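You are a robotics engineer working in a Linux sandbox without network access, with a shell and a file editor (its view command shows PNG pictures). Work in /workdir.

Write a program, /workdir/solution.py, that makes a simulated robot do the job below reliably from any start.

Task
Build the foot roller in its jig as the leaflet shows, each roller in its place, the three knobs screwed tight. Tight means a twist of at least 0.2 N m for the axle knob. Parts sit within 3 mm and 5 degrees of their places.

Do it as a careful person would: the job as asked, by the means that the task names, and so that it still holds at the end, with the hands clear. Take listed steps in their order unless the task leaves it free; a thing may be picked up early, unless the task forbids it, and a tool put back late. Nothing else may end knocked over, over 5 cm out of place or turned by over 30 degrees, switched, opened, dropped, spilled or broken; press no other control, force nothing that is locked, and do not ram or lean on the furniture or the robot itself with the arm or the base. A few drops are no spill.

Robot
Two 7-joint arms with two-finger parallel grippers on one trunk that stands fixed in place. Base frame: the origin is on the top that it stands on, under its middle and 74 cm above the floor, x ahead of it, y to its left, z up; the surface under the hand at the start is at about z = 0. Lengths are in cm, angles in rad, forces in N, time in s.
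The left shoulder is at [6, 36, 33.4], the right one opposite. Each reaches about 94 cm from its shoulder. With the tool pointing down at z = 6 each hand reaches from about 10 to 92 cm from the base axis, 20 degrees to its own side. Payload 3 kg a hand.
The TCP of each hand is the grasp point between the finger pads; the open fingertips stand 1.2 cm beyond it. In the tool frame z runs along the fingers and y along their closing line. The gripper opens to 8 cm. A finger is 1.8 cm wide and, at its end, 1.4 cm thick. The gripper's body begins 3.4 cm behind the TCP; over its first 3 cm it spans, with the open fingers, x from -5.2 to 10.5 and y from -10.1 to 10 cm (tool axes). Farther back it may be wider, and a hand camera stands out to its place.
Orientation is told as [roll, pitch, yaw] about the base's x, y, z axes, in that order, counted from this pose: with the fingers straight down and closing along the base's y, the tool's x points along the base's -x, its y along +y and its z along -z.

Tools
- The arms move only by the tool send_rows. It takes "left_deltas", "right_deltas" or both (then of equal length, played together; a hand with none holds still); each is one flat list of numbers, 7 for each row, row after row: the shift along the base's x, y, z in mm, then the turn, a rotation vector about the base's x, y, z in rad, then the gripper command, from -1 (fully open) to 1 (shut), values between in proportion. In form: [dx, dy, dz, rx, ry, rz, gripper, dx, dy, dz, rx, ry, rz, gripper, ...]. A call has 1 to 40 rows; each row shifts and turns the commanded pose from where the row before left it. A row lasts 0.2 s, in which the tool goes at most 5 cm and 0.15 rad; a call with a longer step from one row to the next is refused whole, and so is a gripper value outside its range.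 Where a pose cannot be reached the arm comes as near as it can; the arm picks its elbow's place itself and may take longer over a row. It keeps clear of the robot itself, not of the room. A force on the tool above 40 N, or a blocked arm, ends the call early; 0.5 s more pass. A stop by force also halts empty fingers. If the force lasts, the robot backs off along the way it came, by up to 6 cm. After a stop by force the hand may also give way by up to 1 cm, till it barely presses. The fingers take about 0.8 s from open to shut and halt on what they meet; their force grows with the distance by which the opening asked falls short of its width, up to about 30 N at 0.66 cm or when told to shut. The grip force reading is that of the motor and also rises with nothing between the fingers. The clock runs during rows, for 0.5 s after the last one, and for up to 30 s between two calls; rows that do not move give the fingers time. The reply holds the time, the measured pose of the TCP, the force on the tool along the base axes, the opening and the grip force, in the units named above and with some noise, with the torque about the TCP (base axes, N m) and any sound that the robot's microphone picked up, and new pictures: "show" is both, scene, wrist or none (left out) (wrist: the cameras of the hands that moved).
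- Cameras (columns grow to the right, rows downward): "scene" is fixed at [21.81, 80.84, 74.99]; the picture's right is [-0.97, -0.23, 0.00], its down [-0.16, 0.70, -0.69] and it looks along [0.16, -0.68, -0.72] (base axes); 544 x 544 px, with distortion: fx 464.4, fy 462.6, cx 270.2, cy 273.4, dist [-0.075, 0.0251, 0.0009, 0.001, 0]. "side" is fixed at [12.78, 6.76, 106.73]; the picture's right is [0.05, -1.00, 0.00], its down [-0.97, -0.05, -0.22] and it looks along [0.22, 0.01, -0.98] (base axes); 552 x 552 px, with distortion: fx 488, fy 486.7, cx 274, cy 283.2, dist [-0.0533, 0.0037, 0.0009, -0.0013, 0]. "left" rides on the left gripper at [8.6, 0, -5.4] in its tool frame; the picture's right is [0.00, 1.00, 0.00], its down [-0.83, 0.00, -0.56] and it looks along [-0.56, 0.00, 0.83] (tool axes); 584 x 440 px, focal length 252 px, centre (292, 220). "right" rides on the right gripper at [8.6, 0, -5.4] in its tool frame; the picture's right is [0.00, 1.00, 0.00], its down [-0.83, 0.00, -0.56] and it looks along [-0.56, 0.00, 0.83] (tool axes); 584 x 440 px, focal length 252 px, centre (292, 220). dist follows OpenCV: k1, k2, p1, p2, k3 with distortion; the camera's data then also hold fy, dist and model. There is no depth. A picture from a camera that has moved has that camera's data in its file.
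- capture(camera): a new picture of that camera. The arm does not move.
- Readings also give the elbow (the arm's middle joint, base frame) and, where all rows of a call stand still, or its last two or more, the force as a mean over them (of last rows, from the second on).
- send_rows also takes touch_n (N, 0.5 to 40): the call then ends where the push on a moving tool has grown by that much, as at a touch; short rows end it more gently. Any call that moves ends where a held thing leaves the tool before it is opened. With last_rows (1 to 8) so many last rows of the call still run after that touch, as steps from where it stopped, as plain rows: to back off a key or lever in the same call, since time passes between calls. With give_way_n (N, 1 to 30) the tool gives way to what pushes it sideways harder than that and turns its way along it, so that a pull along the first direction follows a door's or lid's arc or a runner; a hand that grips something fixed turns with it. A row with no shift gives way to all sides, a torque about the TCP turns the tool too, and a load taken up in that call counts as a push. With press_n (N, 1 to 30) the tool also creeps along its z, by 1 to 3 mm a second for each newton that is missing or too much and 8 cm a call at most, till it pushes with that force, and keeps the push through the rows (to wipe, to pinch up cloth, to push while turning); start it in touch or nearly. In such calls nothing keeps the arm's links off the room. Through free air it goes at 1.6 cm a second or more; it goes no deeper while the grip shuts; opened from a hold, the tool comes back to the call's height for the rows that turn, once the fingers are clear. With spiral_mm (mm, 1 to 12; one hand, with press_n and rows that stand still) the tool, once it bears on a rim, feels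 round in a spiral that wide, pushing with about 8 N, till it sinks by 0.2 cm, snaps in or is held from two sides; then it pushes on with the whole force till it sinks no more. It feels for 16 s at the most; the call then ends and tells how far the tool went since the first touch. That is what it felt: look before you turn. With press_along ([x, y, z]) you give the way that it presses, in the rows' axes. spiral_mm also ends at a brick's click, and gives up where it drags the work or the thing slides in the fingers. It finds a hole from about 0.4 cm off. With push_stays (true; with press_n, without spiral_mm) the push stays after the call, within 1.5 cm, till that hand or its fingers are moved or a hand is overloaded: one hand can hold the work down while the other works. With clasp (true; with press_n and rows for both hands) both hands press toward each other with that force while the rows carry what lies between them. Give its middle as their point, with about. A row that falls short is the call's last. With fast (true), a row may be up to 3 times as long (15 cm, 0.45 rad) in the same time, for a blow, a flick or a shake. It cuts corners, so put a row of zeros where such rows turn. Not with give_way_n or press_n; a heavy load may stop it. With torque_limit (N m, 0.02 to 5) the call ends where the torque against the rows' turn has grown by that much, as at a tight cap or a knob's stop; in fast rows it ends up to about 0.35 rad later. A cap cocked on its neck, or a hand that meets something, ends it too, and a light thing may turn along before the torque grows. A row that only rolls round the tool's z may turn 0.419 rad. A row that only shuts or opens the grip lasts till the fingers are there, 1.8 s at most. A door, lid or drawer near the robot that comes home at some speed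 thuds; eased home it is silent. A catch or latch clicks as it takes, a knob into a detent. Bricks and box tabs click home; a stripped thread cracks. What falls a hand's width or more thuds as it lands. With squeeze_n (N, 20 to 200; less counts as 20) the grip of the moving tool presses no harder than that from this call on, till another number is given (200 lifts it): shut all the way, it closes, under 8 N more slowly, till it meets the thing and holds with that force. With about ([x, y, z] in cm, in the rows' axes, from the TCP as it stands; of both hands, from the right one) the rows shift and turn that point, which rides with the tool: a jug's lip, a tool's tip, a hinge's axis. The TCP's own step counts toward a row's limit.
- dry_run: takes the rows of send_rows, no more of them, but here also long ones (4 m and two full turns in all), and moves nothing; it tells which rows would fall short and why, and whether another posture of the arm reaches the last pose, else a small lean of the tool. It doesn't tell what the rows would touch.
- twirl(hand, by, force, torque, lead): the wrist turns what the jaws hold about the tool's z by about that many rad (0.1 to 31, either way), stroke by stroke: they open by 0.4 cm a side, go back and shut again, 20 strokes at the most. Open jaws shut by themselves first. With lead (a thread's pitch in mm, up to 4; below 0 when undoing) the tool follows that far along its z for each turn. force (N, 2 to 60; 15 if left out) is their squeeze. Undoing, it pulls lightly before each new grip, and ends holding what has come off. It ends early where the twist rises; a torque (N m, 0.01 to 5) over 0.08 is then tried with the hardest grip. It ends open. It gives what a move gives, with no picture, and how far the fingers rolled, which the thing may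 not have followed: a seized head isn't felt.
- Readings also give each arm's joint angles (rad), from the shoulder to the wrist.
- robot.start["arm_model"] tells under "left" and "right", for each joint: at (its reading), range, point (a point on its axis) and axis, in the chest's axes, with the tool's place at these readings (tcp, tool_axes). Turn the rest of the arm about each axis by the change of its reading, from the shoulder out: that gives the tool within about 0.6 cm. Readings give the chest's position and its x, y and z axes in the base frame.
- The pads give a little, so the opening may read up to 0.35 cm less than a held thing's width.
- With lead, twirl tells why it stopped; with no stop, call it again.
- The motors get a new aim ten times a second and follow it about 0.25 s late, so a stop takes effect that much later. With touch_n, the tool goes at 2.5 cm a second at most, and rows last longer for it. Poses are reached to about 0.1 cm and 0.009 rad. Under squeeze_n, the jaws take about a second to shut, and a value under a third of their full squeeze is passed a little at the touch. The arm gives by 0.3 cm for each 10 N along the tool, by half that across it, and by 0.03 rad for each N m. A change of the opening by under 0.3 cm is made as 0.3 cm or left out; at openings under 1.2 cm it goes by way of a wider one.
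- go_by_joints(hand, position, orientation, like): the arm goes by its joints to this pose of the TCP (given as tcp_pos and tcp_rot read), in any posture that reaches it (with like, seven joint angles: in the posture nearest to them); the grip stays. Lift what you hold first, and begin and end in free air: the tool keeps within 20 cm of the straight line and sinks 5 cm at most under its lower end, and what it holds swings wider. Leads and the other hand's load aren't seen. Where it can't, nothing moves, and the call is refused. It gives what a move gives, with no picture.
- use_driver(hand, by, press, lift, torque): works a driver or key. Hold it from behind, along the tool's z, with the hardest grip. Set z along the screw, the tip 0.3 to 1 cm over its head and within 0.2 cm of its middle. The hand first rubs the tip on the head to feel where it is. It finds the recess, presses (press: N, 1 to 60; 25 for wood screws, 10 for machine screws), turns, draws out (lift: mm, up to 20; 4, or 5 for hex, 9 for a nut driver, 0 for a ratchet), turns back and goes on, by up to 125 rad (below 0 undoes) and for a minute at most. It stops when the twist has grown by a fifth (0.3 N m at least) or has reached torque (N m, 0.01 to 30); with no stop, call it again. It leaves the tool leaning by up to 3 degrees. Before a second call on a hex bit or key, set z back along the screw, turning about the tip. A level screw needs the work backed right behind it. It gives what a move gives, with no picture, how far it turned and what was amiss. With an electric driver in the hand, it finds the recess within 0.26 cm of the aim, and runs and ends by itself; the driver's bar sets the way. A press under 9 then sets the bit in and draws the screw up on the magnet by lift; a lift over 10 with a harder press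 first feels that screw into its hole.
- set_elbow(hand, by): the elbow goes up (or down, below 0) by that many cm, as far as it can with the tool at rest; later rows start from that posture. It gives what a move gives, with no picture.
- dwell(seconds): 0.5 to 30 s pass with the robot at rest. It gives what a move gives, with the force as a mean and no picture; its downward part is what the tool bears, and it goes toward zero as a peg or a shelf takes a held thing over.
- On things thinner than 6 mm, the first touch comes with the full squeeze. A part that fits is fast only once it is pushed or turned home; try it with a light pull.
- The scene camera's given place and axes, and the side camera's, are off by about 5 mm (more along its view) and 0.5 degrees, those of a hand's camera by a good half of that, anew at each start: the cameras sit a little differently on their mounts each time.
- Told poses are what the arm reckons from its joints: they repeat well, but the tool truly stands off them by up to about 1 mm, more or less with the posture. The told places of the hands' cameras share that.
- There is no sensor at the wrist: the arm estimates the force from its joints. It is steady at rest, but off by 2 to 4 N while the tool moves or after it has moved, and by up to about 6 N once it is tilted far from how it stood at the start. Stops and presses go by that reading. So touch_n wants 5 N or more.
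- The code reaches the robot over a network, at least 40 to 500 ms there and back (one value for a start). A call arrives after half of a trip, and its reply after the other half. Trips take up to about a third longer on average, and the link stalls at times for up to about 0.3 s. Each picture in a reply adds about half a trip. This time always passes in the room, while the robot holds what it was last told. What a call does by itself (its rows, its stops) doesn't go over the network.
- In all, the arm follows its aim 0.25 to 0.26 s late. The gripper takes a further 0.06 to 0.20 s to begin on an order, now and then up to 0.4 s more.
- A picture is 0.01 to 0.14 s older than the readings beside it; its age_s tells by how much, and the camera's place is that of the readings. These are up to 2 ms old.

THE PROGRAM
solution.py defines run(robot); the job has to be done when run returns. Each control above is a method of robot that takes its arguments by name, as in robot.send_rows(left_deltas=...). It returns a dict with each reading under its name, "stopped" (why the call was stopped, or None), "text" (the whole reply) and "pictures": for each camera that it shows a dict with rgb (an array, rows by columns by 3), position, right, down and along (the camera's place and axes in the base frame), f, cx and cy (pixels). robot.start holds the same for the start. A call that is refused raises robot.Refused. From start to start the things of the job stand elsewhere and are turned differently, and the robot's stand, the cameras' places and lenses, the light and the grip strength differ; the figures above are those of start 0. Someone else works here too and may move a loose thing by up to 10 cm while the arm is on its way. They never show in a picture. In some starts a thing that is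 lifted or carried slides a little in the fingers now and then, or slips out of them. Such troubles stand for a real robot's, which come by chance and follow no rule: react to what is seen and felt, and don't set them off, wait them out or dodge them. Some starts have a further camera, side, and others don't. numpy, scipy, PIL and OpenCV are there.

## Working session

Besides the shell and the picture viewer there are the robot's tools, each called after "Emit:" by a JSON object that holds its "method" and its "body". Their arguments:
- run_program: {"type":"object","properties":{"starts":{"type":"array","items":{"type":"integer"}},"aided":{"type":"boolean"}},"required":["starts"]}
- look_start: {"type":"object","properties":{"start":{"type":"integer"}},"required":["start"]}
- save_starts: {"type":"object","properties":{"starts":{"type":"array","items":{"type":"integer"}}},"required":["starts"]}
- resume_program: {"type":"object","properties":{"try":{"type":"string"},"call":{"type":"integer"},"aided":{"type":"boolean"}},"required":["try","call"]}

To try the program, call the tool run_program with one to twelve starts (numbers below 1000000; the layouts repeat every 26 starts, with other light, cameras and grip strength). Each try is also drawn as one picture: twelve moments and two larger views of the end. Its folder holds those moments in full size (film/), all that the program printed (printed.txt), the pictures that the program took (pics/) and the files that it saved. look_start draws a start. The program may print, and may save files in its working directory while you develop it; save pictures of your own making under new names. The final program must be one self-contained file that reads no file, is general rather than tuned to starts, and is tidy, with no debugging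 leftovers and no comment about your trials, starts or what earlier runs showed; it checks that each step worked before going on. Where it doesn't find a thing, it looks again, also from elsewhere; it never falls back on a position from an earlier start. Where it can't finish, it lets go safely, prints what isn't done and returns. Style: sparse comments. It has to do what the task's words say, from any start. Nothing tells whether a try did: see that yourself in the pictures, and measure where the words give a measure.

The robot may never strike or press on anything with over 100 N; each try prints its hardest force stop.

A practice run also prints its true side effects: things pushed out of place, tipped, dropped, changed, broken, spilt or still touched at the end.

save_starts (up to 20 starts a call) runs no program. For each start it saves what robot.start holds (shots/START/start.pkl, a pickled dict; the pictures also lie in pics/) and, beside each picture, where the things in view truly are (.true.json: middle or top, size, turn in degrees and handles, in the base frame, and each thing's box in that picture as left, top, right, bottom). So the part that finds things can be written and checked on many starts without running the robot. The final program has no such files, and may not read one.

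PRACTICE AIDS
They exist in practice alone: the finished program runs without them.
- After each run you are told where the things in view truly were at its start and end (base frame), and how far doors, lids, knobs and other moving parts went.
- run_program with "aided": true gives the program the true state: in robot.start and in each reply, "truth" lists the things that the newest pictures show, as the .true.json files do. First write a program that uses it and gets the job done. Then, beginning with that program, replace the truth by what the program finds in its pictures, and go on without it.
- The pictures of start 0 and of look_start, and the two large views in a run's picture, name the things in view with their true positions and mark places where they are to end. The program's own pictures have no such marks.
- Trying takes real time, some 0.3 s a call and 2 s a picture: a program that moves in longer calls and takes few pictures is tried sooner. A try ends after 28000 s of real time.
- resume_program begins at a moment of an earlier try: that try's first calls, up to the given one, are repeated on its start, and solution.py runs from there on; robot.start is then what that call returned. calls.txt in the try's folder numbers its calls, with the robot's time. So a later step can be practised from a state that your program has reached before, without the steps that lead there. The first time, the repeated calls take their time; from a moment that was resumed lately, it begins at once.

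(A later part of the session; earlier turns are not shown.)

View /workdir/v/a.png

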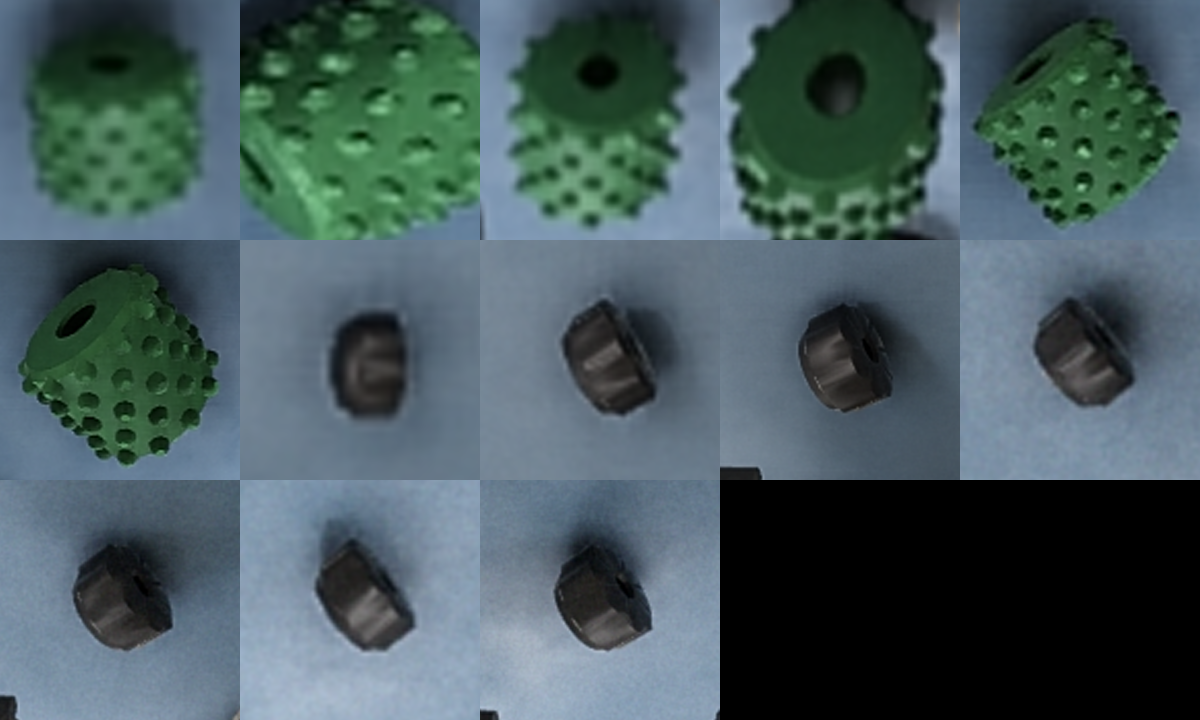

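```bash
cd /workdir && wc -l src/*.py dev.py && cat src/a_head.py src/b_arm.py src/c_room.py
```

```text
   75 src/a_head.py
  105 src/b_arm.py
   92 src/c_room.py
  141 src/d_plan.py
   89 src/e_view.py
  233 src/f_find.py
   58 src/f_scene.py
  217 src/g_hand.py
  451 src/h_job.py
   85 dev.py
 1546 total
"""Builds the foot roller: axle board into the jig, nine rollers, side board, three knobs."""
from collections import namedtuple

import cv2
import numpy as np
from scipy.sparse import csr_matrix
from scipy.sparse.csgraph import dijkstra
from scipy.spatial.distance import cdist
from scipy.spatial.transform import Rotation

HANDS = ("left", "right")
UP = np.array([0.0, 0.0, 1.0])
DOWN_POSE = np.diag([-1.0, 1.0, -1.0])

# The leaflet's order: three layers of rollers, each told from one end of the row to the other.
LAYERS = (("fluted", "studded", "fluted"), ("studded", "ridged", "studded"), ("fluted", "studded", "fluted"))
ROLLERS = ("fluted", "studded", "ridged")
BOARDS = ("axle board", "side board")
ROUND = (*ROLLERS, "knob")

# Sizes in cm.
JIG = (22.35, 9.57, 0.8)
FENCE_TOP = 1.7
BOARD = (17.6, 5.2, 1.6)
LEAFLET = (42.0, 19.3, 26.5)
PITCH = 5.73
AXLE_TOP, AXLE_SHOULDER = 15.05, 12.6
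ROLLER_R, ROLLER_H, BORE_R = 2.2, 3.6, 0.55
KNOB_R, KNOB_H = 1.35, 1.7


class Trouble(Exception):
    """A step did not work out."""


class Slipped(Trouble):
    """A part has left the fingers."""

    def __init__(self, kind, place):
        super().__init__(f"the {kind} part slipped out of the fingers")
        self.kind, self.place = kind, place


def heading(angle):
    return np.array([np.cos(angle), np.sin(angle), 0.0])


def wrap(angle, period=2 * np.pi):
    return (angle + period / 2) % period - period / 2


def turn(vector):
    return Rotation.from_rotvec(vector).as_matrix()


def turn_between(axes, goal):
    return Rotation.from_matrix(goal @ axes.T).as_rotvec()


def tool_axes(yaw, tilt=0.0):
    """Fingers down; a tilt above 0 swings them toward the camera's side."""
    return turn(UP * yaw) @ DOWN_POSE @ turn([0.0, tilt, 0.0])


def yaw_of(axes):
    return np.arctan2(-axes[..., 0, 1], axes[..., 1, 1])


def chain(a, b, radius, spacing=None):
    """Balls (x, y, z, radius) along a line."""
    a, b = np.asarray(a, float), np.asarray(b, float)
    count = int(np.ceil(np.linalg.norm(b - a) / (spacing or radius))) + 1
    return np.c_[np.linspace(a, b, count), np.full(count, radius)]


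HAND_BALLS = np.vstack([
    chain([0, -7, -7.2], [0, 7, -7.2], 3.3, 3.5),
    chain([0, -8.4, -5.3], [0, 8.4, -5.3], 1.9, 2.4),
    chain([-3.8, -4, -4.9], [-3.8, 4, -4.9], 1.7, 2.0),
    chain([-3.8, -4, -7.3], [-3.8, 4, -7.3], 1.8, 2.7),
    chain([3.5, 0, -9], [6.5, 0, -7.2], 1.1, 2.0),
    [[8.7, -0.6, -5.8, 2.3], [8.7, 0.6, -5.8, 2.3]],
])
MAST_BALLS = np.vstack([chain([0, 0, 11], [-14.5, 0, 83], 2.4, 2.8), chain([-9.5, 0, 9.5], [5.7, 0, 9.5], 2.8),
                        [[0, 0, 3, 5.5], [-13, 0, 90, 5.0], [-9, 0, 95, 8.0]]])
MAST_FOOT = [(-1.9, 0, 0, 8.7, 2.2, 0.5, 11.1), (0, 0, 0, 0, 0, 5.0, 6.5)]


def finger_balls(gap):
    return np.array([[x, side * (gap / 2 + out), z, radius] for side in (-1, 1) for x, out, z, radius in
                     ((-0.3, 0.7, 0.45, 0.75), (0.3, 0.7, 0.45, 0.75), (0, 1.0, -1.0, 1.05), (0, 1.6, -2.5, 1.25))])


class Arm:
    """Kinematics of one arm and a hull of balls round it, for many postures at a time."""

    def __init__(self, start, hand):
        model, chest = start["arm_model"][hand], np.array(start["chest position"])
        self.hand = hand
        self.at = np.array(model["at"])
        self.low, self.high = np.array(model["range"]).T
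        self.point = np.array(model["point"]) + chest
        self.axis = np.array(model["axis"]) / np.linalg.norm(model["axis"], axis=1)[:, None]
        self.tcp = np.array(model["tcp"]) + chest
        self.axes = Rotation.from_matrix(np.transpose(model["tool_axes"])).as_matrix()
        self.sense = self.axis[0, 2]
        self.shoulder = self.point[0]

        p, a, foot = self.point, self.axis, self.shoulder * [1, 1, 0]
        fore = a[4] * np.sign(a[4] @ (p[4] - p[3]))
        tool, aside = self.axes[:, 2], self.sense * a[5]
        links = (
            (0, chain(foot + UP * 3, foot + UP * 9, 8.5)), (0, chain(foot + [-5, 0, 4], foot + [-9, 0, 3], 9.5)),
            (0, chain(foot + UP * 15, foot + UP * 25, 6.2)),
            (1, chain(p[0] - 6.5 * a[1], p[0] + 6.5 * a[1], 6.3)),
            (2, chain(p[0] + 0.25 * (p[2] - p[0]), p[0] + 0.85 * (p[2] - p[0]), 6.3)),
            (3, chain(p[3] - 5.8 * a[3], p[3] + 5.8 * a[3], 6.0)),
            (4, chain(p[4] - 32 * fore, p[4] - 20 * fore, 6.1)),
            (5, chain(p[4] - 17 * fore + 5 * aside, p[4] - 6 * fore + 8 * aside, 4.0)),
            (5, chain(p[4] - 0.5 * aside, p[4] + 8 * aside, 5.0)),
            (6, chain(p[6] - 14 * tool, p[6] - 2 * tool, 4.9, 4.0)),
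        )
        self.link = np.concatenate([[k] * len(balls) for k, balls in links])
        self.hull = np.vstack([balls for _, balls in links])

    def frames(self, q):
        rot, shift = np.tile(np.eye(3), (len(q), 1, 1)), np.zeros((len(q), 3))
        rots, shifts = [rot], [shift]
        for j in range(7):
            cross, angle = np.cross(np.eye(3), self.axis[j]), (q[:, j] - self.at[j])[:, None, None]
            step = np.eye(3) + np.sin(angle) * cross + (1 - np.cos(angle)) * (cross @ cross)
            shift = shift + np.einsum("nij,nj->ni", rot, self.point[j] - step @ self.point[j])
            rot = rot @ step
            rots.append(rot)
            shifts.append(shift)
        return np.stack(rots, 1), np.stack(shifts, 1)

    def forward(self, q):
        rots, shifts = self.frames(np.atleast_2d(q))
        return rots[:, 7] @ self.tcp + shifts[:, 7], rots[:, 7] @ self.axes

    def inverse(self, places, axes, swivel=0.0, seed=None):
        """Postures for tool poses with the third joint held, and which of them reach their pose."""
        places = np.atleast_2d(places)
        axes = np.broadcast_to(axes, (len(places), 3, 3))
        if seed is None:
            bearing = np.arctan2(places[:, 1] - self.shoulder[1], places[:, 0] - self.shoulder[0])
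            middle = (self.low[6] + self.high[6]) / 2
            q = np.tile([0.0, 0.0, 0.0, 2.3, 0.0, 0.85, 0.0], (len(places), 1))
            q[:, 2] = swivel
            q[:, 0] = self.sense * bearing - swivel
            q[:, 6] = wrap(self.sense * (bearing - yaw_of(axes)) - middle) + middle
        else:
            q = np.array(np.broadcast_to(seed, (len(places), 7)))
        for _ in range(20):
            rots, shifts = self.frames(q)
            tip = rots[:, 7] @ self.tcp + shifts[:, 7]
            twist = Rotation.from_matrix(axes @ (rots[:, 7] @ self.axes).transpose(0, 2, 1)).as_rotvec()
            error = np.c_[(places - tip) / 30, twist]
            if np.abs(error).max() < 1e-4:
                break
            axis = np.einsum("njab,jb->nja", rots[:, :7], self.axis)
            lever = tip[:, None] - np.einsum("njab,jb->nja", rots[:, :7], self.point) - shifts[:, :7]
            jac = np.concatenate([np.cross(axis, lever) / 30, axis], 2)
            jac[:, 2] = 0
            step = (jac @ np.linalg.solve(jac.transpose(0, 2, 1) @ jac + 1e-3 * np.eye(6), error[..., None]))[..., 0]
            step /= np.maximum(1, np.abs(step).max(1, keepdims=True) / 0.5)
            q = np.clip(q + step, self.low + 0.04, self.high - 0.04)
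        return q, np.linalg.norm(error, axis=1) < 3e-3

    def balls(self, q, tool_balls):
        """Centres for each posture, radii and link numbers; the tool's balls are told in its own frame."""
        rots, shifts = self.frames(np.atleast_2d(q))
        link = np.r_[self.link, np.full(len(tool_balls), 7)]
        rest = np.vstack([self.hull[:, :3], self.tcp + tool_balls[:, :3] @ self.axes.T])
        centres = np.concatenate([rest[link == k] @ rots[:, k].transpose(0, 2, 1) + shifts[:, k, None]
                                  for k in range(8)], 1)
        return centres, np.r_[self.hull[:, 3], tool_balls[:, 3]], link


# Half length, half width, rounding and height of each outline.
OUTLINES = {"jig": (JIG[0] / 2, JIG[1] / 2, 0, JIG[2]), "knob": (0, 0, KNOB_R, KNOB_H),
            **{kind: (BOARD[0] / 2, BOARD[1] / 2, 0, BOARD[2]) for kind in BOARDS},
            **{kind: (0, 0, ROLLER_R, ROLLER_H) for kind in ROLLERS}}


class Thing:
    """A part or the jig. Its place is the middle of its foot; its own x runs along its length."""

    def __init__(self, kind, place, yaw=0.0):
        self.kind, self.place, self.yaw = kind, np.array(place, float), yaw
        self.built = False
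        self.blur = 0.0

    @property
    def axes(self):
        return turn(UP * self.yaw)

    def world(self, points):
        return self.place + np.asarray(points) @ self.axes.T

    def covers(self, point, margin=0.0):
        length, width, rounding, _ = OUTLINES[self.kind]
        along, across, _ = np.abs((point - self.place) @ self.axes)
        return outside(along - length, across - width) < rounding + margin

    def is_near(self, other, shift, angle):
        aligned = self.kind in ROUND or abs(wrap(self.yaw - other.yaw, np.pi)) < angle
        return aligned and np.linalg.norm(self.place - other.place) < shift

    def prisms(self, handled=False):
        """Of a part that is being handled, only the outer axles count."""
        (x, y, z), (*outline, height) = self.place, OUTLINES[self.kind]
        rows = [] if handled else [(x, y, self.yaw, *outline, z + height)]
        if self.kind == "jig" and not handled:
            rows.append((x, y, self.yaw, BOARD[0] / 2 + 1, BOARD[1] / 2 + 1, 0, FENCE_TOP))
        if self.kind == "axle board" and not (handled and self.built):
            axles = self.world([[k * PITCH, 0, AXLE_TOP] for k in (-1, 0, 1) if k or not handled])
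            rows += [(x, y, 0, 0, 0, 0.5, top) for x, y, top in axles]
        return rows

    def balls(self):
        """A hull in its own frame."""
        if self.kind in ROLLERS:
            return np.array([[0, 0, 1.2, 2.3], [0, 0, 2.4, 2.3]])
        if self.kind == "knob":
            return np.array([[0, 0, 0.85, 1.5]])
        hull = [chain([-7.7, y, 0.8], [7.7, y, 0.8], 1.4, 2.0) for y in (-1.4, 1.4)]
        if self.kind == "axle board":
            hull += [chain([x, 0, 3], [x, 0, AXLE_TOP - 0.7], 0.8, 2.0) for x in (-PITCH, PITCH)]
        return np.vstack(hull)


class Room:
    """What the arms have to keep clear of, beside the robot itself."""

    def __init__(self):
        self.things = []
        self.leaflet = None
        self.walls = np.zeros((0, 3))

    def distance(self, points, without=()):
        """From points to the nearest thing. Until the leaflet is found, it may stand anywhere."""
        if self.leaflet is None:
            return points[:, 2] - LEAFLET[2] - 1.5
        width, depth, height = LEAFLET
        x, y, z = ((points - self.leaflet.place) @ self.leaflet.axes).T
        face = np.maximum((z * depth - y * height) / np.hypot(depth, height), np.maximum(y - depth, z - height))
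        nearest = outside(np.abs(x) - width / 2, face)
        prisms = [row for thing in self.things for row in thing.prisms(thing in without)]
        for x, y, yaw, length, width, rounding, top in prisms + MAST_FOOT:
            near = np.flatnonzero(points[:, 2] < top + 12)
            along, across, _ = np.abs((points[near] - [x, y, 0]) @ turn(UP * yaw)).T
            gap = outside(outside(along - length, across - width) - rounding, points[near, 2] - top)
            nearest[near] = np.minimum(nearest[near], gap)
        return nearest

    def wall_distance(self, points):
        return np.min(self.walls[:, 2] - points[..., :2] @ self.walls[:, :2].T, axis=-1, initial=99.0)


def outside(a, b):
    """Distance from a corner's solid, given the distances from its two faces."""
    return np.hypot(np.maximum(a, 0), np.maximum(b, 0)) + np.minimum(np.maximum(a, b), 0)


def ball_gaps(centres, radii, others):
    """For each posture, the least gap between its balls and balls that stand still."""
    gaps = cdist(centres.reshape(-1, 3), others[:, :3]) - others[:, 3]
    return (gaps.min(1).reshape(centres.shape[:2]) - radii).min(1)
```

```bash
cd /workdir && cat src/d_plan.py src/e_view.py
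```

```text
JOINT_WEIGHT = np.array([1.0, 1.0, 0.9, 0.8, 0.4, 0.4, 0.25])
SWIVELS = (0.0, -0.5, 0.5, -1.0, 1.0)
BACK_OFF = np.array([0, 2, 4, 6.5, 9, 12, 15, 18, 21, 25, 29.0])
HOVER_Z = 19.5

# A straight way in along the fingers: its end, where it begins, and the postures on it.
Approach = namedtuple("Approach", "place axes hover postures cost")


class Planner:
    """Finds postures and paths for one arm that keep clear of the room and of the robot."""

    def __init__(self, arm, room):
        self.arm, self.room = arm, room
        self.other = self.other_foot = None
        bearing, radius, height, swivel = (grid.ravel() for grid in np.meshgrid(
            np.arange(-2.1, 2.11, 0.3), (33, 44, 56, 68), (25, 37, 48), (0, -0.8, 0.8)))
        places = arm.shoulder * [1, 1, 0] + np.c_[radius * np.cos(bearing), radius * np.sin(bearing), height]
        q, reached = arm.inverse(places, np.array([tool_axes(yaw) for yaw in bearing]), swivel)
        rolls = np.linspace(arm.low[6] + 0.4, arm.high[6] - 0.4, 6)
        self.nodes = np.vstack([np.c_[q[reached, :6], np.full(reached.sum(), roll)] for roll in rolls])

    def slack(self, q, tool_balls, close=False, without=(), alone=False):
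        """For each posture, the room that is left beyond the margins; they are narrow in close work."""
        centres, radii, link = self.arm.balls(q, tool_balls)
        tool, moving, outer = link == 7, link >= 3, link >= 5
        tips = np.r_[np.zeros(len(self.arm.link), bool), tool_balls[:, 2] > -3] if close else np.zeros_like(tool)
        margin = np.where(tips, 0.2, np.where(tool, 0.5, 1.0)) if close else np.full(len(link), 2.0)
        things = self.room.distance(centres[:, moving].reshape(-1, 3), without).reshape(len(centres), -1)
        limbs, girth = centres[:, link >= 2], radii[link >= 2]
        own = np.linalg.norm(centres[:, outer, None] - centres[:, None, (link == 1) | (link == 2)], axis=3)
        robot = np.min([
            ball_gaps(limbs, girth, MAST_BALLS) - (1.2 if close else 3.0),
            ball_gaps(limbs, girth, self.other_foot if alone else self.other) - (2.0 if close else 4.0),
            ball_gaps(centres[:, outer], radii[outer], self.arm.hull[self.arm.link == 0]) - 1.5,
        ], axis=0)
        return np.min([
            (things - (radii + margin)[moving]).min(1),
            (centres[..., 2] - radii - margin)[:, moving & ~tips].min(1) - (0 if close else 3.0),
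            (self.room.wall_distance(limbs) - girth).min(1) - 1.5,
            (own.min(2) - radii[outer]).min(1) - 6.3 - 3.0,
            np.minimum(robot, robot / 3) if close else robot,
        ], axis=0)

    def other_gap(self, q, tool_balls):
        centres, radii, link = self.arm.balls(q, tool_balls)
        return ball_gaps(centres[:, link >= 2], radii[link >= 2], self.other).min()

    def approach(self, places, axes, tool_balls, near, without=(), costs=0.0):
        """The best of the given tool poses that can be come at in a straight line, or None."""
        places, costs = np.broadcast_to(places, (len(axes), 3)), np.broadcast_to(costs, len(axes))
        hulls = places[:, None] + tool_balls[:, :3] @ axes.transpose(0, 2, 1)
        gaps = self.room.distance(hulls.reshape(-1, 3), without).reshape(len(axes), -1) - tool_balls[:, 3]
        fits = np.flatnonzero(gaps.min(1) > 0.2)
        best = None
        for swivel in SWIVELS:
            if best is not None and best.cost < costs.min() + 2 * abs(swivel) + 1:
                break
            ways = {k: [] for k in fits}
            alive, q, least = fits, None, np.full(len(axes), 1.5)
            for back in BACK_OFF:
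                if not len(alive):
                    break
                at = places[alive] - back * axes[alive, :, 2]
                q, good = self.arm.inverse(at, axes[alive], swivel, q)
                least[alive] = np.minimum(least[alive], self.slack(q, tool_balls, True, without, alone=True))
                good &= least[alive] > 0
                free = good & (back >= 6) & (self.slack(q, tool_balls, alone=True) > 0)
                for k, posture, hover, is_free in zip(alive, q, at, free):
                    ways[k].append(posture)
                    cost = (costs[k] + 2 * abs(swivel) + 3 * (1.5 - least[k]) + 0.2 * max(0, HOVER_Z - hover[2])
                            + 0.15 * np.abs(posture - near).max())
                    if is_free and (best is None or cost < best.cost):
                        best = Approach(places[k], axes[k], hover, np.array(ways[k]), cost)
                good &= ~(free & (at[:, 2] >= HOVER_Z))
                alive, q = alive[good], q[good]
        return best

    def free_nodes(self, tool_balls, roll=None, alone=False):
        """The map's postures that are in free air, and their slack; with a roll, only those near it."""
        nodes = self.nodes if roll is None else self.nodes[np.abs(self.nodes[:, 6] - roll) < 1.0]
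        slack = self.slack(nodes, tool_balls, alone=alone)
        return nodes[slack > 0.3], slack[slack > 0.3]

    def sweep(self, a, b):
        return np.linspace(a, b, 2 + int(np.abs((b - a) * JOINT_WEIGHT).sum() / 0.04))

    def path(self, start, goal, tool_balls, alone=False):
        """Postures from start to goal with clear straight joint moves between them, or None."""
        ends = np.array([start, goal])
        places, axes = self.arm.forward(ends)
        least = self.slack(ends, tool_balls, alone=alone) - 0.3
        nodes = slack = None
        # The slack that is asked for grows with the distance from the two ends, up to a wish.
        for wish, growth in ((3.0, 0.15), (1.0, 0.1), (-0.3, 0.05), (-1.1, 0.02)):
            def clear(a, b):
                q = self.sweep(a, b)
                asked = (least + growth * cdist(self.arm.forward(q)[0], places)).min(1)
                return (self.slack(q, tool_balls, alone=alone) >= np.minimum(asked, wish)).all()

            if clear(start, goal):
                return [start, goal]
            if nodes is None:
                nodes, slack = self.free_nodes(tool_balls, alone=alone)
                lifts = [self.arm.inverse(places + UP * rise, axes, seed=ends)[0] for rise in (5, 12)]
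            route = find_route(np.vstack([ends, *lifts, nodes[slack > wish]]), clear)
            if route:
                return route
        return None


def find_route(nodes, clear):
    """A short way from the first posture to the second by way of the others, or None."""
    lengths = cdist(nodes * JOINT_WEIGHT, nodes * JOINT_WEIGHT)
    edges = np.zeros_like(lengths)
    for k, row in enumerate(lengths):
        nearest = np.argsort(row)[1:50 if k < 6 else 25]
        edges[k, nearest] = edges[nearest, k] = row[nearest] + 0.2
    edges, checked = csr_matrix(edges), set()
    for _ in range(200):
        costs, before = dijkstra(edges, indices=1, return_predecessors=True)
        if costs[0] > 1e3:
            return None
        route = [0]
        while route[-1] != 1:
            route.append(before[route[-1]])
        for a, b in zip(route, route[1:]):
            if (a, b) not in checked and not clear(nodes[a], nodes[b]):
                edges[a, b] = edges[b, a] = 1e4
                break
            checked.add((a, b))
        else:
            short = [0]
            while short[-1] < len(route) - 1:
                here = short[-1]
                short.append(next(k for k in range(len(route) - 1, here, -1)
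                                  if k == here + 1 or clear(nodes[route[here]], nodes[route[k]])))
            return [nodes[route[k]] for k in short]
    return None


CAMERA_PLACE = np.array([8.6, 0.0, -5.4])
CAMERA_AXES = np.array([[0.0, 1.0, 0.0], [-0.828, 0.0, -0.561], [-0.561, 0.0, 0.828]]).T


class View:
    """A picture with its camera. Colours are log ratios, counted from those of the blue table."""

    def __init__(self, picture, mount=np.zeros(6)):
        self.told_place = np.array(picture["position"], float)
        self.told_axes = Rotation.from_matrix(np.transpose([picture[k] for k in ("right", "down", "along")])).as_matrix()
        self.focal = np.array([picture["f"], picture.get("fy", picture["f"])])
        self.centre = np.array([picture["cx"], picture["cy"]]) - 0.5
        self.lens = np.array(picture.get("dist", np.zeros(5)))
        self.remount(mount)

        self.rgb = np.asarray(picture["rgb"], np.float32)
        self.size = np.array(self.rgb.shape[1::-1])
        red, green, blue = np.log(cv2.GaussianBlur(self.rgb, (0, 0), 0.8) + 10).transpose(2, 0, 1)
        tones = np.dstack([blue - red, green - (red + blue) / 2, (red + green + blue) / 3])
        lit = tones[..., 2] > np.percentile(tones[..., 2], 75) - 1.0
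        table = lit & (np.abs(tones[..., 0] - np.percentile(tones[lit, 0], 97)) < 0.12) & (tones[..., 1] < 0.2)
        self.tones = tones - np.median(tones[table], axis=0)
        blue, green, light = self.tones.transpose(2, 0, 1)
        grey = (blue > -0.5) & (blue < -0.13) & (np.abs(green) < 0.12)
        wood = (blue < -0.49) & (green > -0.035) & (green < 0.18)
        self.colours = {name: mask.astype(np.float32) for name, mask in {
            "table": (blue > -0.13) & (np.abs(green) < 0.14) & (light > -0.85),
            "jig": grey & (light > -0.2), "knob": grey & (light < -0.2), "studded": green > 0.18,
            "ridged": (blue < -0.49) & (green <= -0.035), "fluted": wood, "wood": wood,
            "board": wood & (blue < -0.57)}.items()}
        self.coolness = self.rgb[..., 2] - self.rgb[..., 0]
        self.darkness = -self.rgb[..., :2].mean(2)
        self.open = np.ones_like(self.coolness)

    def remount(self, mount):
        """Corrects the told camera pose by a shift and a turn in the camera's own axes."""
        self.place = self.told_place + self.told_axes @ mount[:3]
        self.axes = self.told_axes @ turn(mount[3:])

    def project(self, points):
        local = (np.asarray(points, float) - self.place) @ self.axes
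        flat = local[..., :2] / np.maximum(local[..., 2:], 1e-3)
        if self.lens.any():
            flat = np.clip(flat, -1.2, 1.2)
            x, y, square = flat[..., 0], flat[..., 1], (flat ** 2).sum(-1)
            k1, k2, p1, p2, k3 = self.lens
            gain = 1 + square * (k1 + square * (k2 + square * k3))
            flat = np.stack([x * gain + 2 * p1 * x * y + p2 * (square + 2 * x * x),
                             y * gain + 2 * p2 * x * y + p1 * (square + 2 * y * y)], -1)
        return np.clip(self.centre + self.focal * flat, -1e4, 1e4)

    def inside(self, pixels, border=2):
        return ((pixels >= border) & (pixels < self.size - 1 - border)).all(-1)

    def steepness(self, points):
        rays = self.place - points
        return rays[..., 2] / np.linalg.norm(rays, axis=-1)

    def pixel_size(self, point):
        return np.linalg.norm(self.place - point) / self.focal[0]

    def cover(self, balls=np.zeros((0, 4)), solids=()):
        """Marks what the robot and other tall things hide."""
        hidden = np.zeros(self.rgb.shape[:2], np.uint8)
        depths = (balls[:, :3] - self.place) @ self.axes[:, 2]
        for pixel, depth, radius in zip(self.project(balls[:, :3]), depths, balls[:, 3]):
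            if depth > radius + 1 and np.abs(pixel).max() < 1500:
                cv2.circle(hidden, tuple(int(v) for v in pixel), int(self.focal[0] * (radius + 0.5) / depth), 1, -1)
        for points in solids:
            ahead = points[(points - self.place) @ self.axes[:, 2] > 2]
            if len(ahead) > 2:
                cv2.fillConvexPoly(hidden, cv2.convexHull(self.project(ahead).astype(np.int32)), 1)
        self.open[hidden > 0] = 0

    def shows(self, points, border=2):
        pixels = self.project(points)
        return self.inside(pixels, border) & (sample(self.open, pixels) > 0.5)

    def share(self, colour, points):
        """How much of the given points has that colour."""
        return sample(self.colours[colour], self.project(points)).mean()


def sample(image, pixels, method=cv2.INTER_LINEAR):
    grid = np.ascontiguousarray(pixels.reshape(len(pixels) if pixels.ndim > 1 else 1, -1, 2), np.float32)
    values = cv2.remap(image, grid, None, method, borderMode=cv2.BORDER_REPLICATE)
    return values.reshape(pixels.shape[:-1] + image.shape[2:])
```

```bash
cd /workdir && cat src/f_find.py src/f_scene.py
```

```text
CELL = 0.4
GROUND = np.stack(np.meshgrid(np.arange(-16, 100, CELL), np.arange(-104, 104, CELL), 0.0, indexing="ij"), -1)[:, :, 0]


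def box(length, width, height):
    return np.array([[x * length / 2, y * width / 2, z] for z in (0, height) for x in (-1, 1) for y in (-1, 1)])


def rings(*profile, count=24):
    angles = np.arange(count) * 2 * np.pi / count
    return np.vstack([np.c_[r * np.cos(angles), r * np.sin(angles), np.full(count, z)] for r, z in profile])


SOLIDS = {"jig": box(*JIG), "knob": rings((1.3, 0), (1.3, 1.2), (0.9, 1.6)),
          "leaflet": np.array([[x * LEAFLET[0] / 2, y, z] for x in (-1, 1) for y, z in
                               ((0, 0), (LEAFLET[1] / 2, LEAFLET[2] / 2), LEAFLET[1:], (LEAFLET[1] - 3, 0))]),
          **{kind: box(17.51, 5.17, 1.52) for kind in BOARDS},
          **{kind: rings((1.7, 0), (2.1, 0.6), (2.1, 3.0), (1.7, 3.6)) for kind in ROLLERS}}


def find_edges(view, points, reach, colour=None, by_light=False):
    """Follows the outline of a convex solid and seeks its edge in the picture, up to reach cm aside.

    Gives, for each spot on the outline: its weights on the points, the outward normal, the edge's pixel,
    and whether an edge was found. Without a colour, the edge is that between the table and anything else.
    """
    corners = view.project(points)
    order = cv2.convexHull(corners.astype(np.float32), returnPoints=False)[:, 0]
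    sides = corners[np.roll(order, -1)] - corners[order]
    lengths = np.linalg.norm(sides, axis=1) + 1e-9
    run = np.linspace(0, lengths.sum(), int(np.clip(lengths.sum() / 3, 24, 240)), endpoint=False)
    side = np.searchsorted(np.cumsum(lengths), run, "right")
    part = ((run - (np.cumsum(lengths) - lengths)[side]) / lengths[side])[:, None]
    weights = np.eye(len(points))[order[side]] * (1 - part) + np.eye(len(points))[np.roll(order, -1)[side]] * part
    spots, along = view.project(weights @ points), sides[side] / lengths[side, None]
    normals = along[:, ::-1] * [1, -1]

    span = np.ceil(max(reach / view.pixel_size(points.mean(0)), 2.0)) + 1
    steps = np.arange(-span, span + 0.01, 0.25)
    lines = spots[:, None] + normals[:, None] * steps[:, None]
    image = view.darkness if by_light else view.coolness
    profile = sum(sample(image, lines + k * along[:, None], cv2.INTER_CUBIC) for k in (-1, 0, 1)) / 3
    own = view.colours[colour] if colour else 1 - view.colours["table"]
    inner, outer = (sample(own, lines[:, 4:-4] + k * normals[:, None]) for k in (-2.5, 3.5))
    slope = profile[:, 8:] - profile[:, :-8]
    rated = np.where((inner > 0.5) & (outer < 0.5), slope, 0)
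    peak, rows = rated[:, 1:-1].argmax(1) + 1, np.arange(len(spots))
    before, top, after = (slope[rows, peak + k] for k in (-1, 0, 1))
    offsets = steps[peak + 4] + 0.125 * np.clip((before - after) / np.minimum(before - 2 * top + after, -1e-6), -1, 1)
    edges = spots + normals * offsets[:, None]
    found = (rated[rows, peak] > 3) & (top >= before) & (top >= after)
    return weights, normals, edges, found & view.inside(edges, 4) & (sample(view.open, edges) > 0.5)


def fit_outline(views, model, guess, doubt, reaches, colour=None, by_light=False):
    """Adjusts the values that model turns into a solid until its outline lies on the pictures' edges.

    Doubt is how far each value may stray. Gives the values and the share of the outline that bears them out.
    """
    values, doubt, support = np.array(guess, float), np.array(doubt), 0.0
    for reach in reaches:
        points = model(values)
        seen = [(view, *find_edges(view, points, reach, colour, by_light)) for view in views]
        if sum(found.sum() for *_, found in seen) < 10:
            return values, 0.0
        pixel = np.mean([view.pixel_size(points.mean(0)) for view in views])

        def misses(trial):
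            solid = model(trial)
            return np.concatenate([((view.project(weights[found] @ solid) - edges[found]) * normals[found]).sum(1)
                                   for view, weights, normals, edges, found in seen])

        for scale in np.array([3, 1.5, 1, 1]) * max(0.4, 0.25 * reach / pixel):
            miss = misses(values)
            jac = np.array([(misses(values + step) - miss) * 1e3 for step in np.diag(doubt) / 1e3])
            weighted = jac * 0.2 / (1 + (miss / scale) ** 2)
            values = values - doubt * np.linalg.solve(weighted @ jac.T + np.eye(len(values)),
                                                      weighted @ miss + (values - guess) / doubt)
        support = (np.abs(misses(values)) < max(1.3, 0.25 / pixel)).sum() / sum(len(found) for *_, found in seen)
    return values, support


def fit_thing(views, thing, reaches=(1.0, 0.5), colour=None):
    """A copy of the thing, moved on its level to where the pictures show it, and the support for that."""
    def placed(values):
        return Thing(thing.kind, [*values[:2], thing.place[2]], values[2])

    doubt = 3.0, 3.0, 1e-6 if thing.kind in ROUND else 0.3
    values, support = fit_outline(views, lambda v: placed(v).world(SOLIDS[thing.kind]),
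                                  [*thing.place[:2], thing.yaw], doubt, reaches, colour)
    return placed(values), support


def fit_mount(views, jig):
    """How a hand's camera really sits and where the jig is, from views of its top face; and the support."""
    face = box(*JIG[:2], JIG[2] - 0.1)[4:]

    def model(values):
        for view in views:
            view.remount(values[:6])
        return Thing("jig", [*values[6:8], 0], values[8]).world(face)

    jig = fit_thing(views[:2], jig, (2.0, 1.0))[0]
    values, support = fit_outline(views, model, [0] * 6 + [*jig.place[:2], jig.yaw],
                                  [0.25, 0.25, 0.4] + [0.005] * 3 + [5, 5, 1], (1.5, 0.8, 0.4, 0.3), by_light=True)
    return values[:6], Thing("jig", [*values[6:8], 0], values[8]), support


def find_hole(view, centre, axes, radius, reach):
    """The middle of a dark round hole in the plane through centre, and how much darker than its rim it is."""
    step = radius / 12
    ticks = np.arange(-round(reach / step) - 24, round(reach / step) + 25) * step
    grid = centre + np.stack(np.meshgrid(ticks, ticks, 0.0, indexing="ij"), -1)[:, :, 0] @ axes.T
    light = np.log(10 - sample(view.darkness, view.project(grid)))
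    disc, inner, outer = (patch(1, 0, 0, 0, rounding=size, size=22) for size in (12, 13, 21))
    rim = outer & ~inner
    rows, columns = np.indices(rim.shape) - 22
    sides = [average(light, rim & half) for half in (rows > 6, rows < -6, columns > 6, columns < -6)]
    darker = (np.min(sides, axis=0) - average(light, disc))[24:-24, 24:-24]
    scores = (np.mean(sides, axis=0) - average(light, disc))[24:-24, 24:-24] + 0.3 * darker
    cell = np.unravel_index(scores.argmax(), scores.shape)
    return grid[24:-24, 24:-24][cell], darker[cell]


def patch(step, yaw, length, width, centre=(0, 0), rounding=0.0, size=14):
    """A mask of a turned rectangle with round corners; its rows run along x, its columns along y."""
    ticks = np.arange(-round(size / step), round(size / step) + 1) * step
    points = np.stack(np.meshgrid(ticks, ticks, indexing="ij"), -1) @ turn(UP * yaw)[:2, :2] - centre
    return outside(np.abs(points[..., 0]) - length / 2, np.abs(points[..., 1]) - width / 2) <= rounding


def average(image, mask):
    return cv2.filter2D(image, -1, mask.astype(np.float32) / mask.sum(), borderType=cv2.BORDER_CONSTANT)


def peaks(scores, least, apart):
    """Cells of the local bests, the best first."""
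    scores, cells = scores.copy(), []
    while scores.max() > least and len(cells) < 8:
        row, column = np.unravel_index(scores.argmax(), scores.shape)
        cells.append((row, column))
        cv2.circle(scores, (int(column), int(row)), int(apart), -1.0, -1)
    return cells


def ends_there(view, thing):
    """Whether both ends of a board or of the jig are in sight, and where they should be."""
    colour, half = "jig" if thing.kind == "jig" else "wood", OUTLINES[thing.kind][0]
    for end in (-1, 1):
        within, beyond = (thing.world([[end * (half + out), y, 0.8] for y in (-1.8, -0.9, 0, 0.9, 1.8)]) for out in (-1, 1.8))
        if view.shows(beyond).mean() < 0.5 or view.share(colour, within) < 0.35 or view.share(colour, beyond) > 0.65:
            return False
    return True


def axle_contrast(view, board):
    """How far thin rods stand out from their background where a board's axles would be."""
    rods = board.world([[x, 0, z] for x in (-PITCH, 0, PITCH) for z in np.arange(3.5, 12.6)])
    rods = rods[view.shows(rods, 8)]
    if len(rods) < 6:
        return None
    aside = np.cross(view.place - rods, UP)
    aside /= np.linalg.norm(aside, axis=1, keepdims=True)
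    tones = sample(view.tones, view.project(rods[:, None] + aside[:, None] * np.c_[[-1.0, 1.0, -0.25, 0, 0.25]]))
    contrast = np.linalg.norm(tones[:, 2:, None] - tones[:, None, :2], axis=3).min(2).max(1)
    return np.median(contrast)


def find_things(view, with_jig=False):
    """The parts that a picture shows standing on the table."""
    step, ground = CELL, GROUND + 1.2 * UP
    valid = view.shows(ground) & (view.steepness(ground) > 0.5)
    if valid.sum() < 500:
        return []
    column, row, columns, rows = cv2.boundingRect(valid.astype(np.uint8))
    ground, valid = (grid[row:row + rows, column:column + columns] for grid in (ground, valid))
    pixels = view.project(ground)
    maps = {name: sample(mask, pixels) * valid for name, mask in view.colours.items()}

    guesses, yaws = [], np.arange(30) * np.pi / 30
    for kind, colour, (length, width, _) in [("side board", "wood", BOARD)] + [("jig", "jig", JIG)] * with_jig:
        scores = []
        for yaw in yaws:
            inner = patch(step, yaw, length, width)
            band = patch(step, yaw, length + 3, width + 3) & ~inner
            scores.append(average(maps[colour] - maps["table"], inner) + average(maps["table"] - maps[colour], band) / 2)
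        scores = np.array(scores)
        guesses += [Thing(kind, ground[cell] * [1, 1, 0], yaws[scores[(..., *cell)].argmax()])
                    for cell in peaks(scores.max(0), 0.72, 4.5 / step)]
    for kind in ROUND:
        radius = OUTLINES[kind][2]
        inner = patch(step, 0, 0, 0, rounding=radius, size=4.4)
        band = patch(step, 0, 0, 0, rounding=radius + 1.6, size=4.4) & ~inner
        spill = average(maps[kind], band)
        scores = (average(maps[kind], inner) + (average(maps["table"], band) - spill) / 2) * (spill < 0.36)
        guesses += [Thing(kind, ground[cell] * [1, 1, 0]) for cell in peaks(scores, 0.72, 1.7 * radius / step)]

    things = []
    for guess in guesses:
        if any(thing.covers(guess.place, 1.0) for thing in things):
            continue
        thing, support = fit_thing([view], guess)
        if support < 0.5 or np.linalg.norm(thing.place - guess.place) > 2.5:
            continue
        if not (view.shows(thing.world(SOLIDS[thing.kind])).mean() > 0.9 if thing.kind in ROUND
                else ends_there(view, thing)):
            continue
        if thing.kind in BOARDS:
            contrast = axle_contrast(view, thing)
            if contrast is None:
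                continue
            thing.kind = "axle board" if contrast > 0.155 else "side board"
        thing.blur = view.pixel_size(thing.place) / view.steepness(thing.place)
        things.append(thing)
    return things


def find_leaflet(views, table):
    """The leaning sheet: its lower edge has table in front and at both ends, and none behind."""
    seen, width, best = table[::2, ::2].astype(np.float32), LEAFLET[0], (0.0, None)
    for yaw in np.radians(np.arange(-170, -9, 2.5)):
        behind, front, left, right = (average(seen, patch(2 * CELL, yaw, *size, centre, size=26)) for size, centre in (
            ((width - 4, 6), (0, 4)), ((width, 2), (0, -1.5)),
            ((3, 4), (-width / 2 - 2, 0.5)), ((3, 4), (width / 2 + 2, 0.5))))
        scores = (2 * front + left + right) / 4 - 2 * behind
        cell = np.unravel_index(scores.argmax(), scores.shape)
        if scores[cell] > best[0]:
            best = scores[cell], Thing("leaflet", GROUND[::2, ::2][cell], yaw)
    if best[0] < 0.7:
        return None
    return fit_thing(views, best[1], (3.0, 1.5, 0.8))[0]


WALL_NORMALS = np.array([heading(angle)[:2] for angle in np.radians(np.arange(-100, 100.1, 2.5))])


class Scene(Room):
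    """The room as the pictures so far show it. A wall may stand wherever the table has not been seen to go on."""

    def __init__(self):
        super().__init__()
        self.table = np.zeros(GROUND.shape[:2], bool)
        self.walls = np.c_[WALL_NORMALS, np.zeros(len(WALL_NORMALS))]
        self.jig = None

    def widen(self, balls):
        self.walls[:, 2] = np.maximum(self.walls[:, 2], (balls[:, :2] @ WALL_NORMALS.T + balls[:, 3:]).max(0))

    def loose(self, *kinds):
        return [thing for thing in self.things if thing.kind in kinds and not thing.built]

    def screens(self, with_build):
        """Solids that hide what lies behind them."""
        prisms = MAST_FOOT + [row for thing in self.things if thing.built and with_build for row in thing.prisms()]
        solids = [Thing("", [x, y, 0], yaw).world(box(2 * (length + rounding), 2 * (width + rounding), top))
                  for x, y, yaw, length, width, rounding, top in prisms]
        return solids + ([self.leaflet.world(SOLIDS["leaflet"])] if self.leaflet else [])

    def chart(self, view):
        clean = cv2.morphologyEx(view.colours["table"].astype(np.uint8), cv2.MORPH_OPEN, np.ones((3, 3), np.uint8))
        _, labels, stats, _ = cv2.connectedComponentsWithStats(clean)
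        large = (clean > 0) & (stats[labels, cv2.CC_STAT_AREA] > 1500)
        seen = view.shows(GROUND) & (view.steepness(GROUND) > 0.42)
        seen &= sample(large.astype(np.float32), view.project(GROUND)) > 0.9
        self.table |= seen
        points = GROUND[cv2.erode(seen.astype(np.uint8), np.ones((3, 3), np.uint8)) > 0][::5]
        if len(points):
            doubt = 0.018 * np.linalg.norm(points - view.place, axis=1) / view.steepness(points)
            self.widen(np.c_[points, 2.8 - doubt])

    def update(self, view):
        """Takes in what a picture shows. Things are sought only once the leaflet's drawings can be left out."""
        self.chart(view)
        if not self.leaflet:
            return
        for thing in self.loose(*BOARDS, *ROUND):
            core = thing.world(0.5 * SOLIDS[thing.kind] + UP * OUTLINES[thing.kind][3] / 4)
            if view.shows(core).all() and view.steepness(thing.place) > 0.5 and view.share("table", core) > 0.7:
                self.things.remove(thing)
        for thing in find_things(view, self.jig is None):
            if thing.kind == "jig":
                thing.built, self.jig = True, thing
            elif any(other.covers(thing.place, 0.5) for other in self.things
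                     if other.built or (other.kind in BOARDS and thing.kind in ROUND)):
                continue
            olds = [old for old in self.loose(*BOARDS, *ROUND)
                    if old.covers(thing.place, 1.0) or thing.covers(old.place, 1.0) or old.kind == thing.kind in BOARDS]
            same = [old for old in olds if np.linalg.norm(old.place - thing.place) < 1.5 and old.blur < 0.7 * thing.blur]
            self.things = [old for old in self.things if old not in olds] + (same[:1] or [thing])
```

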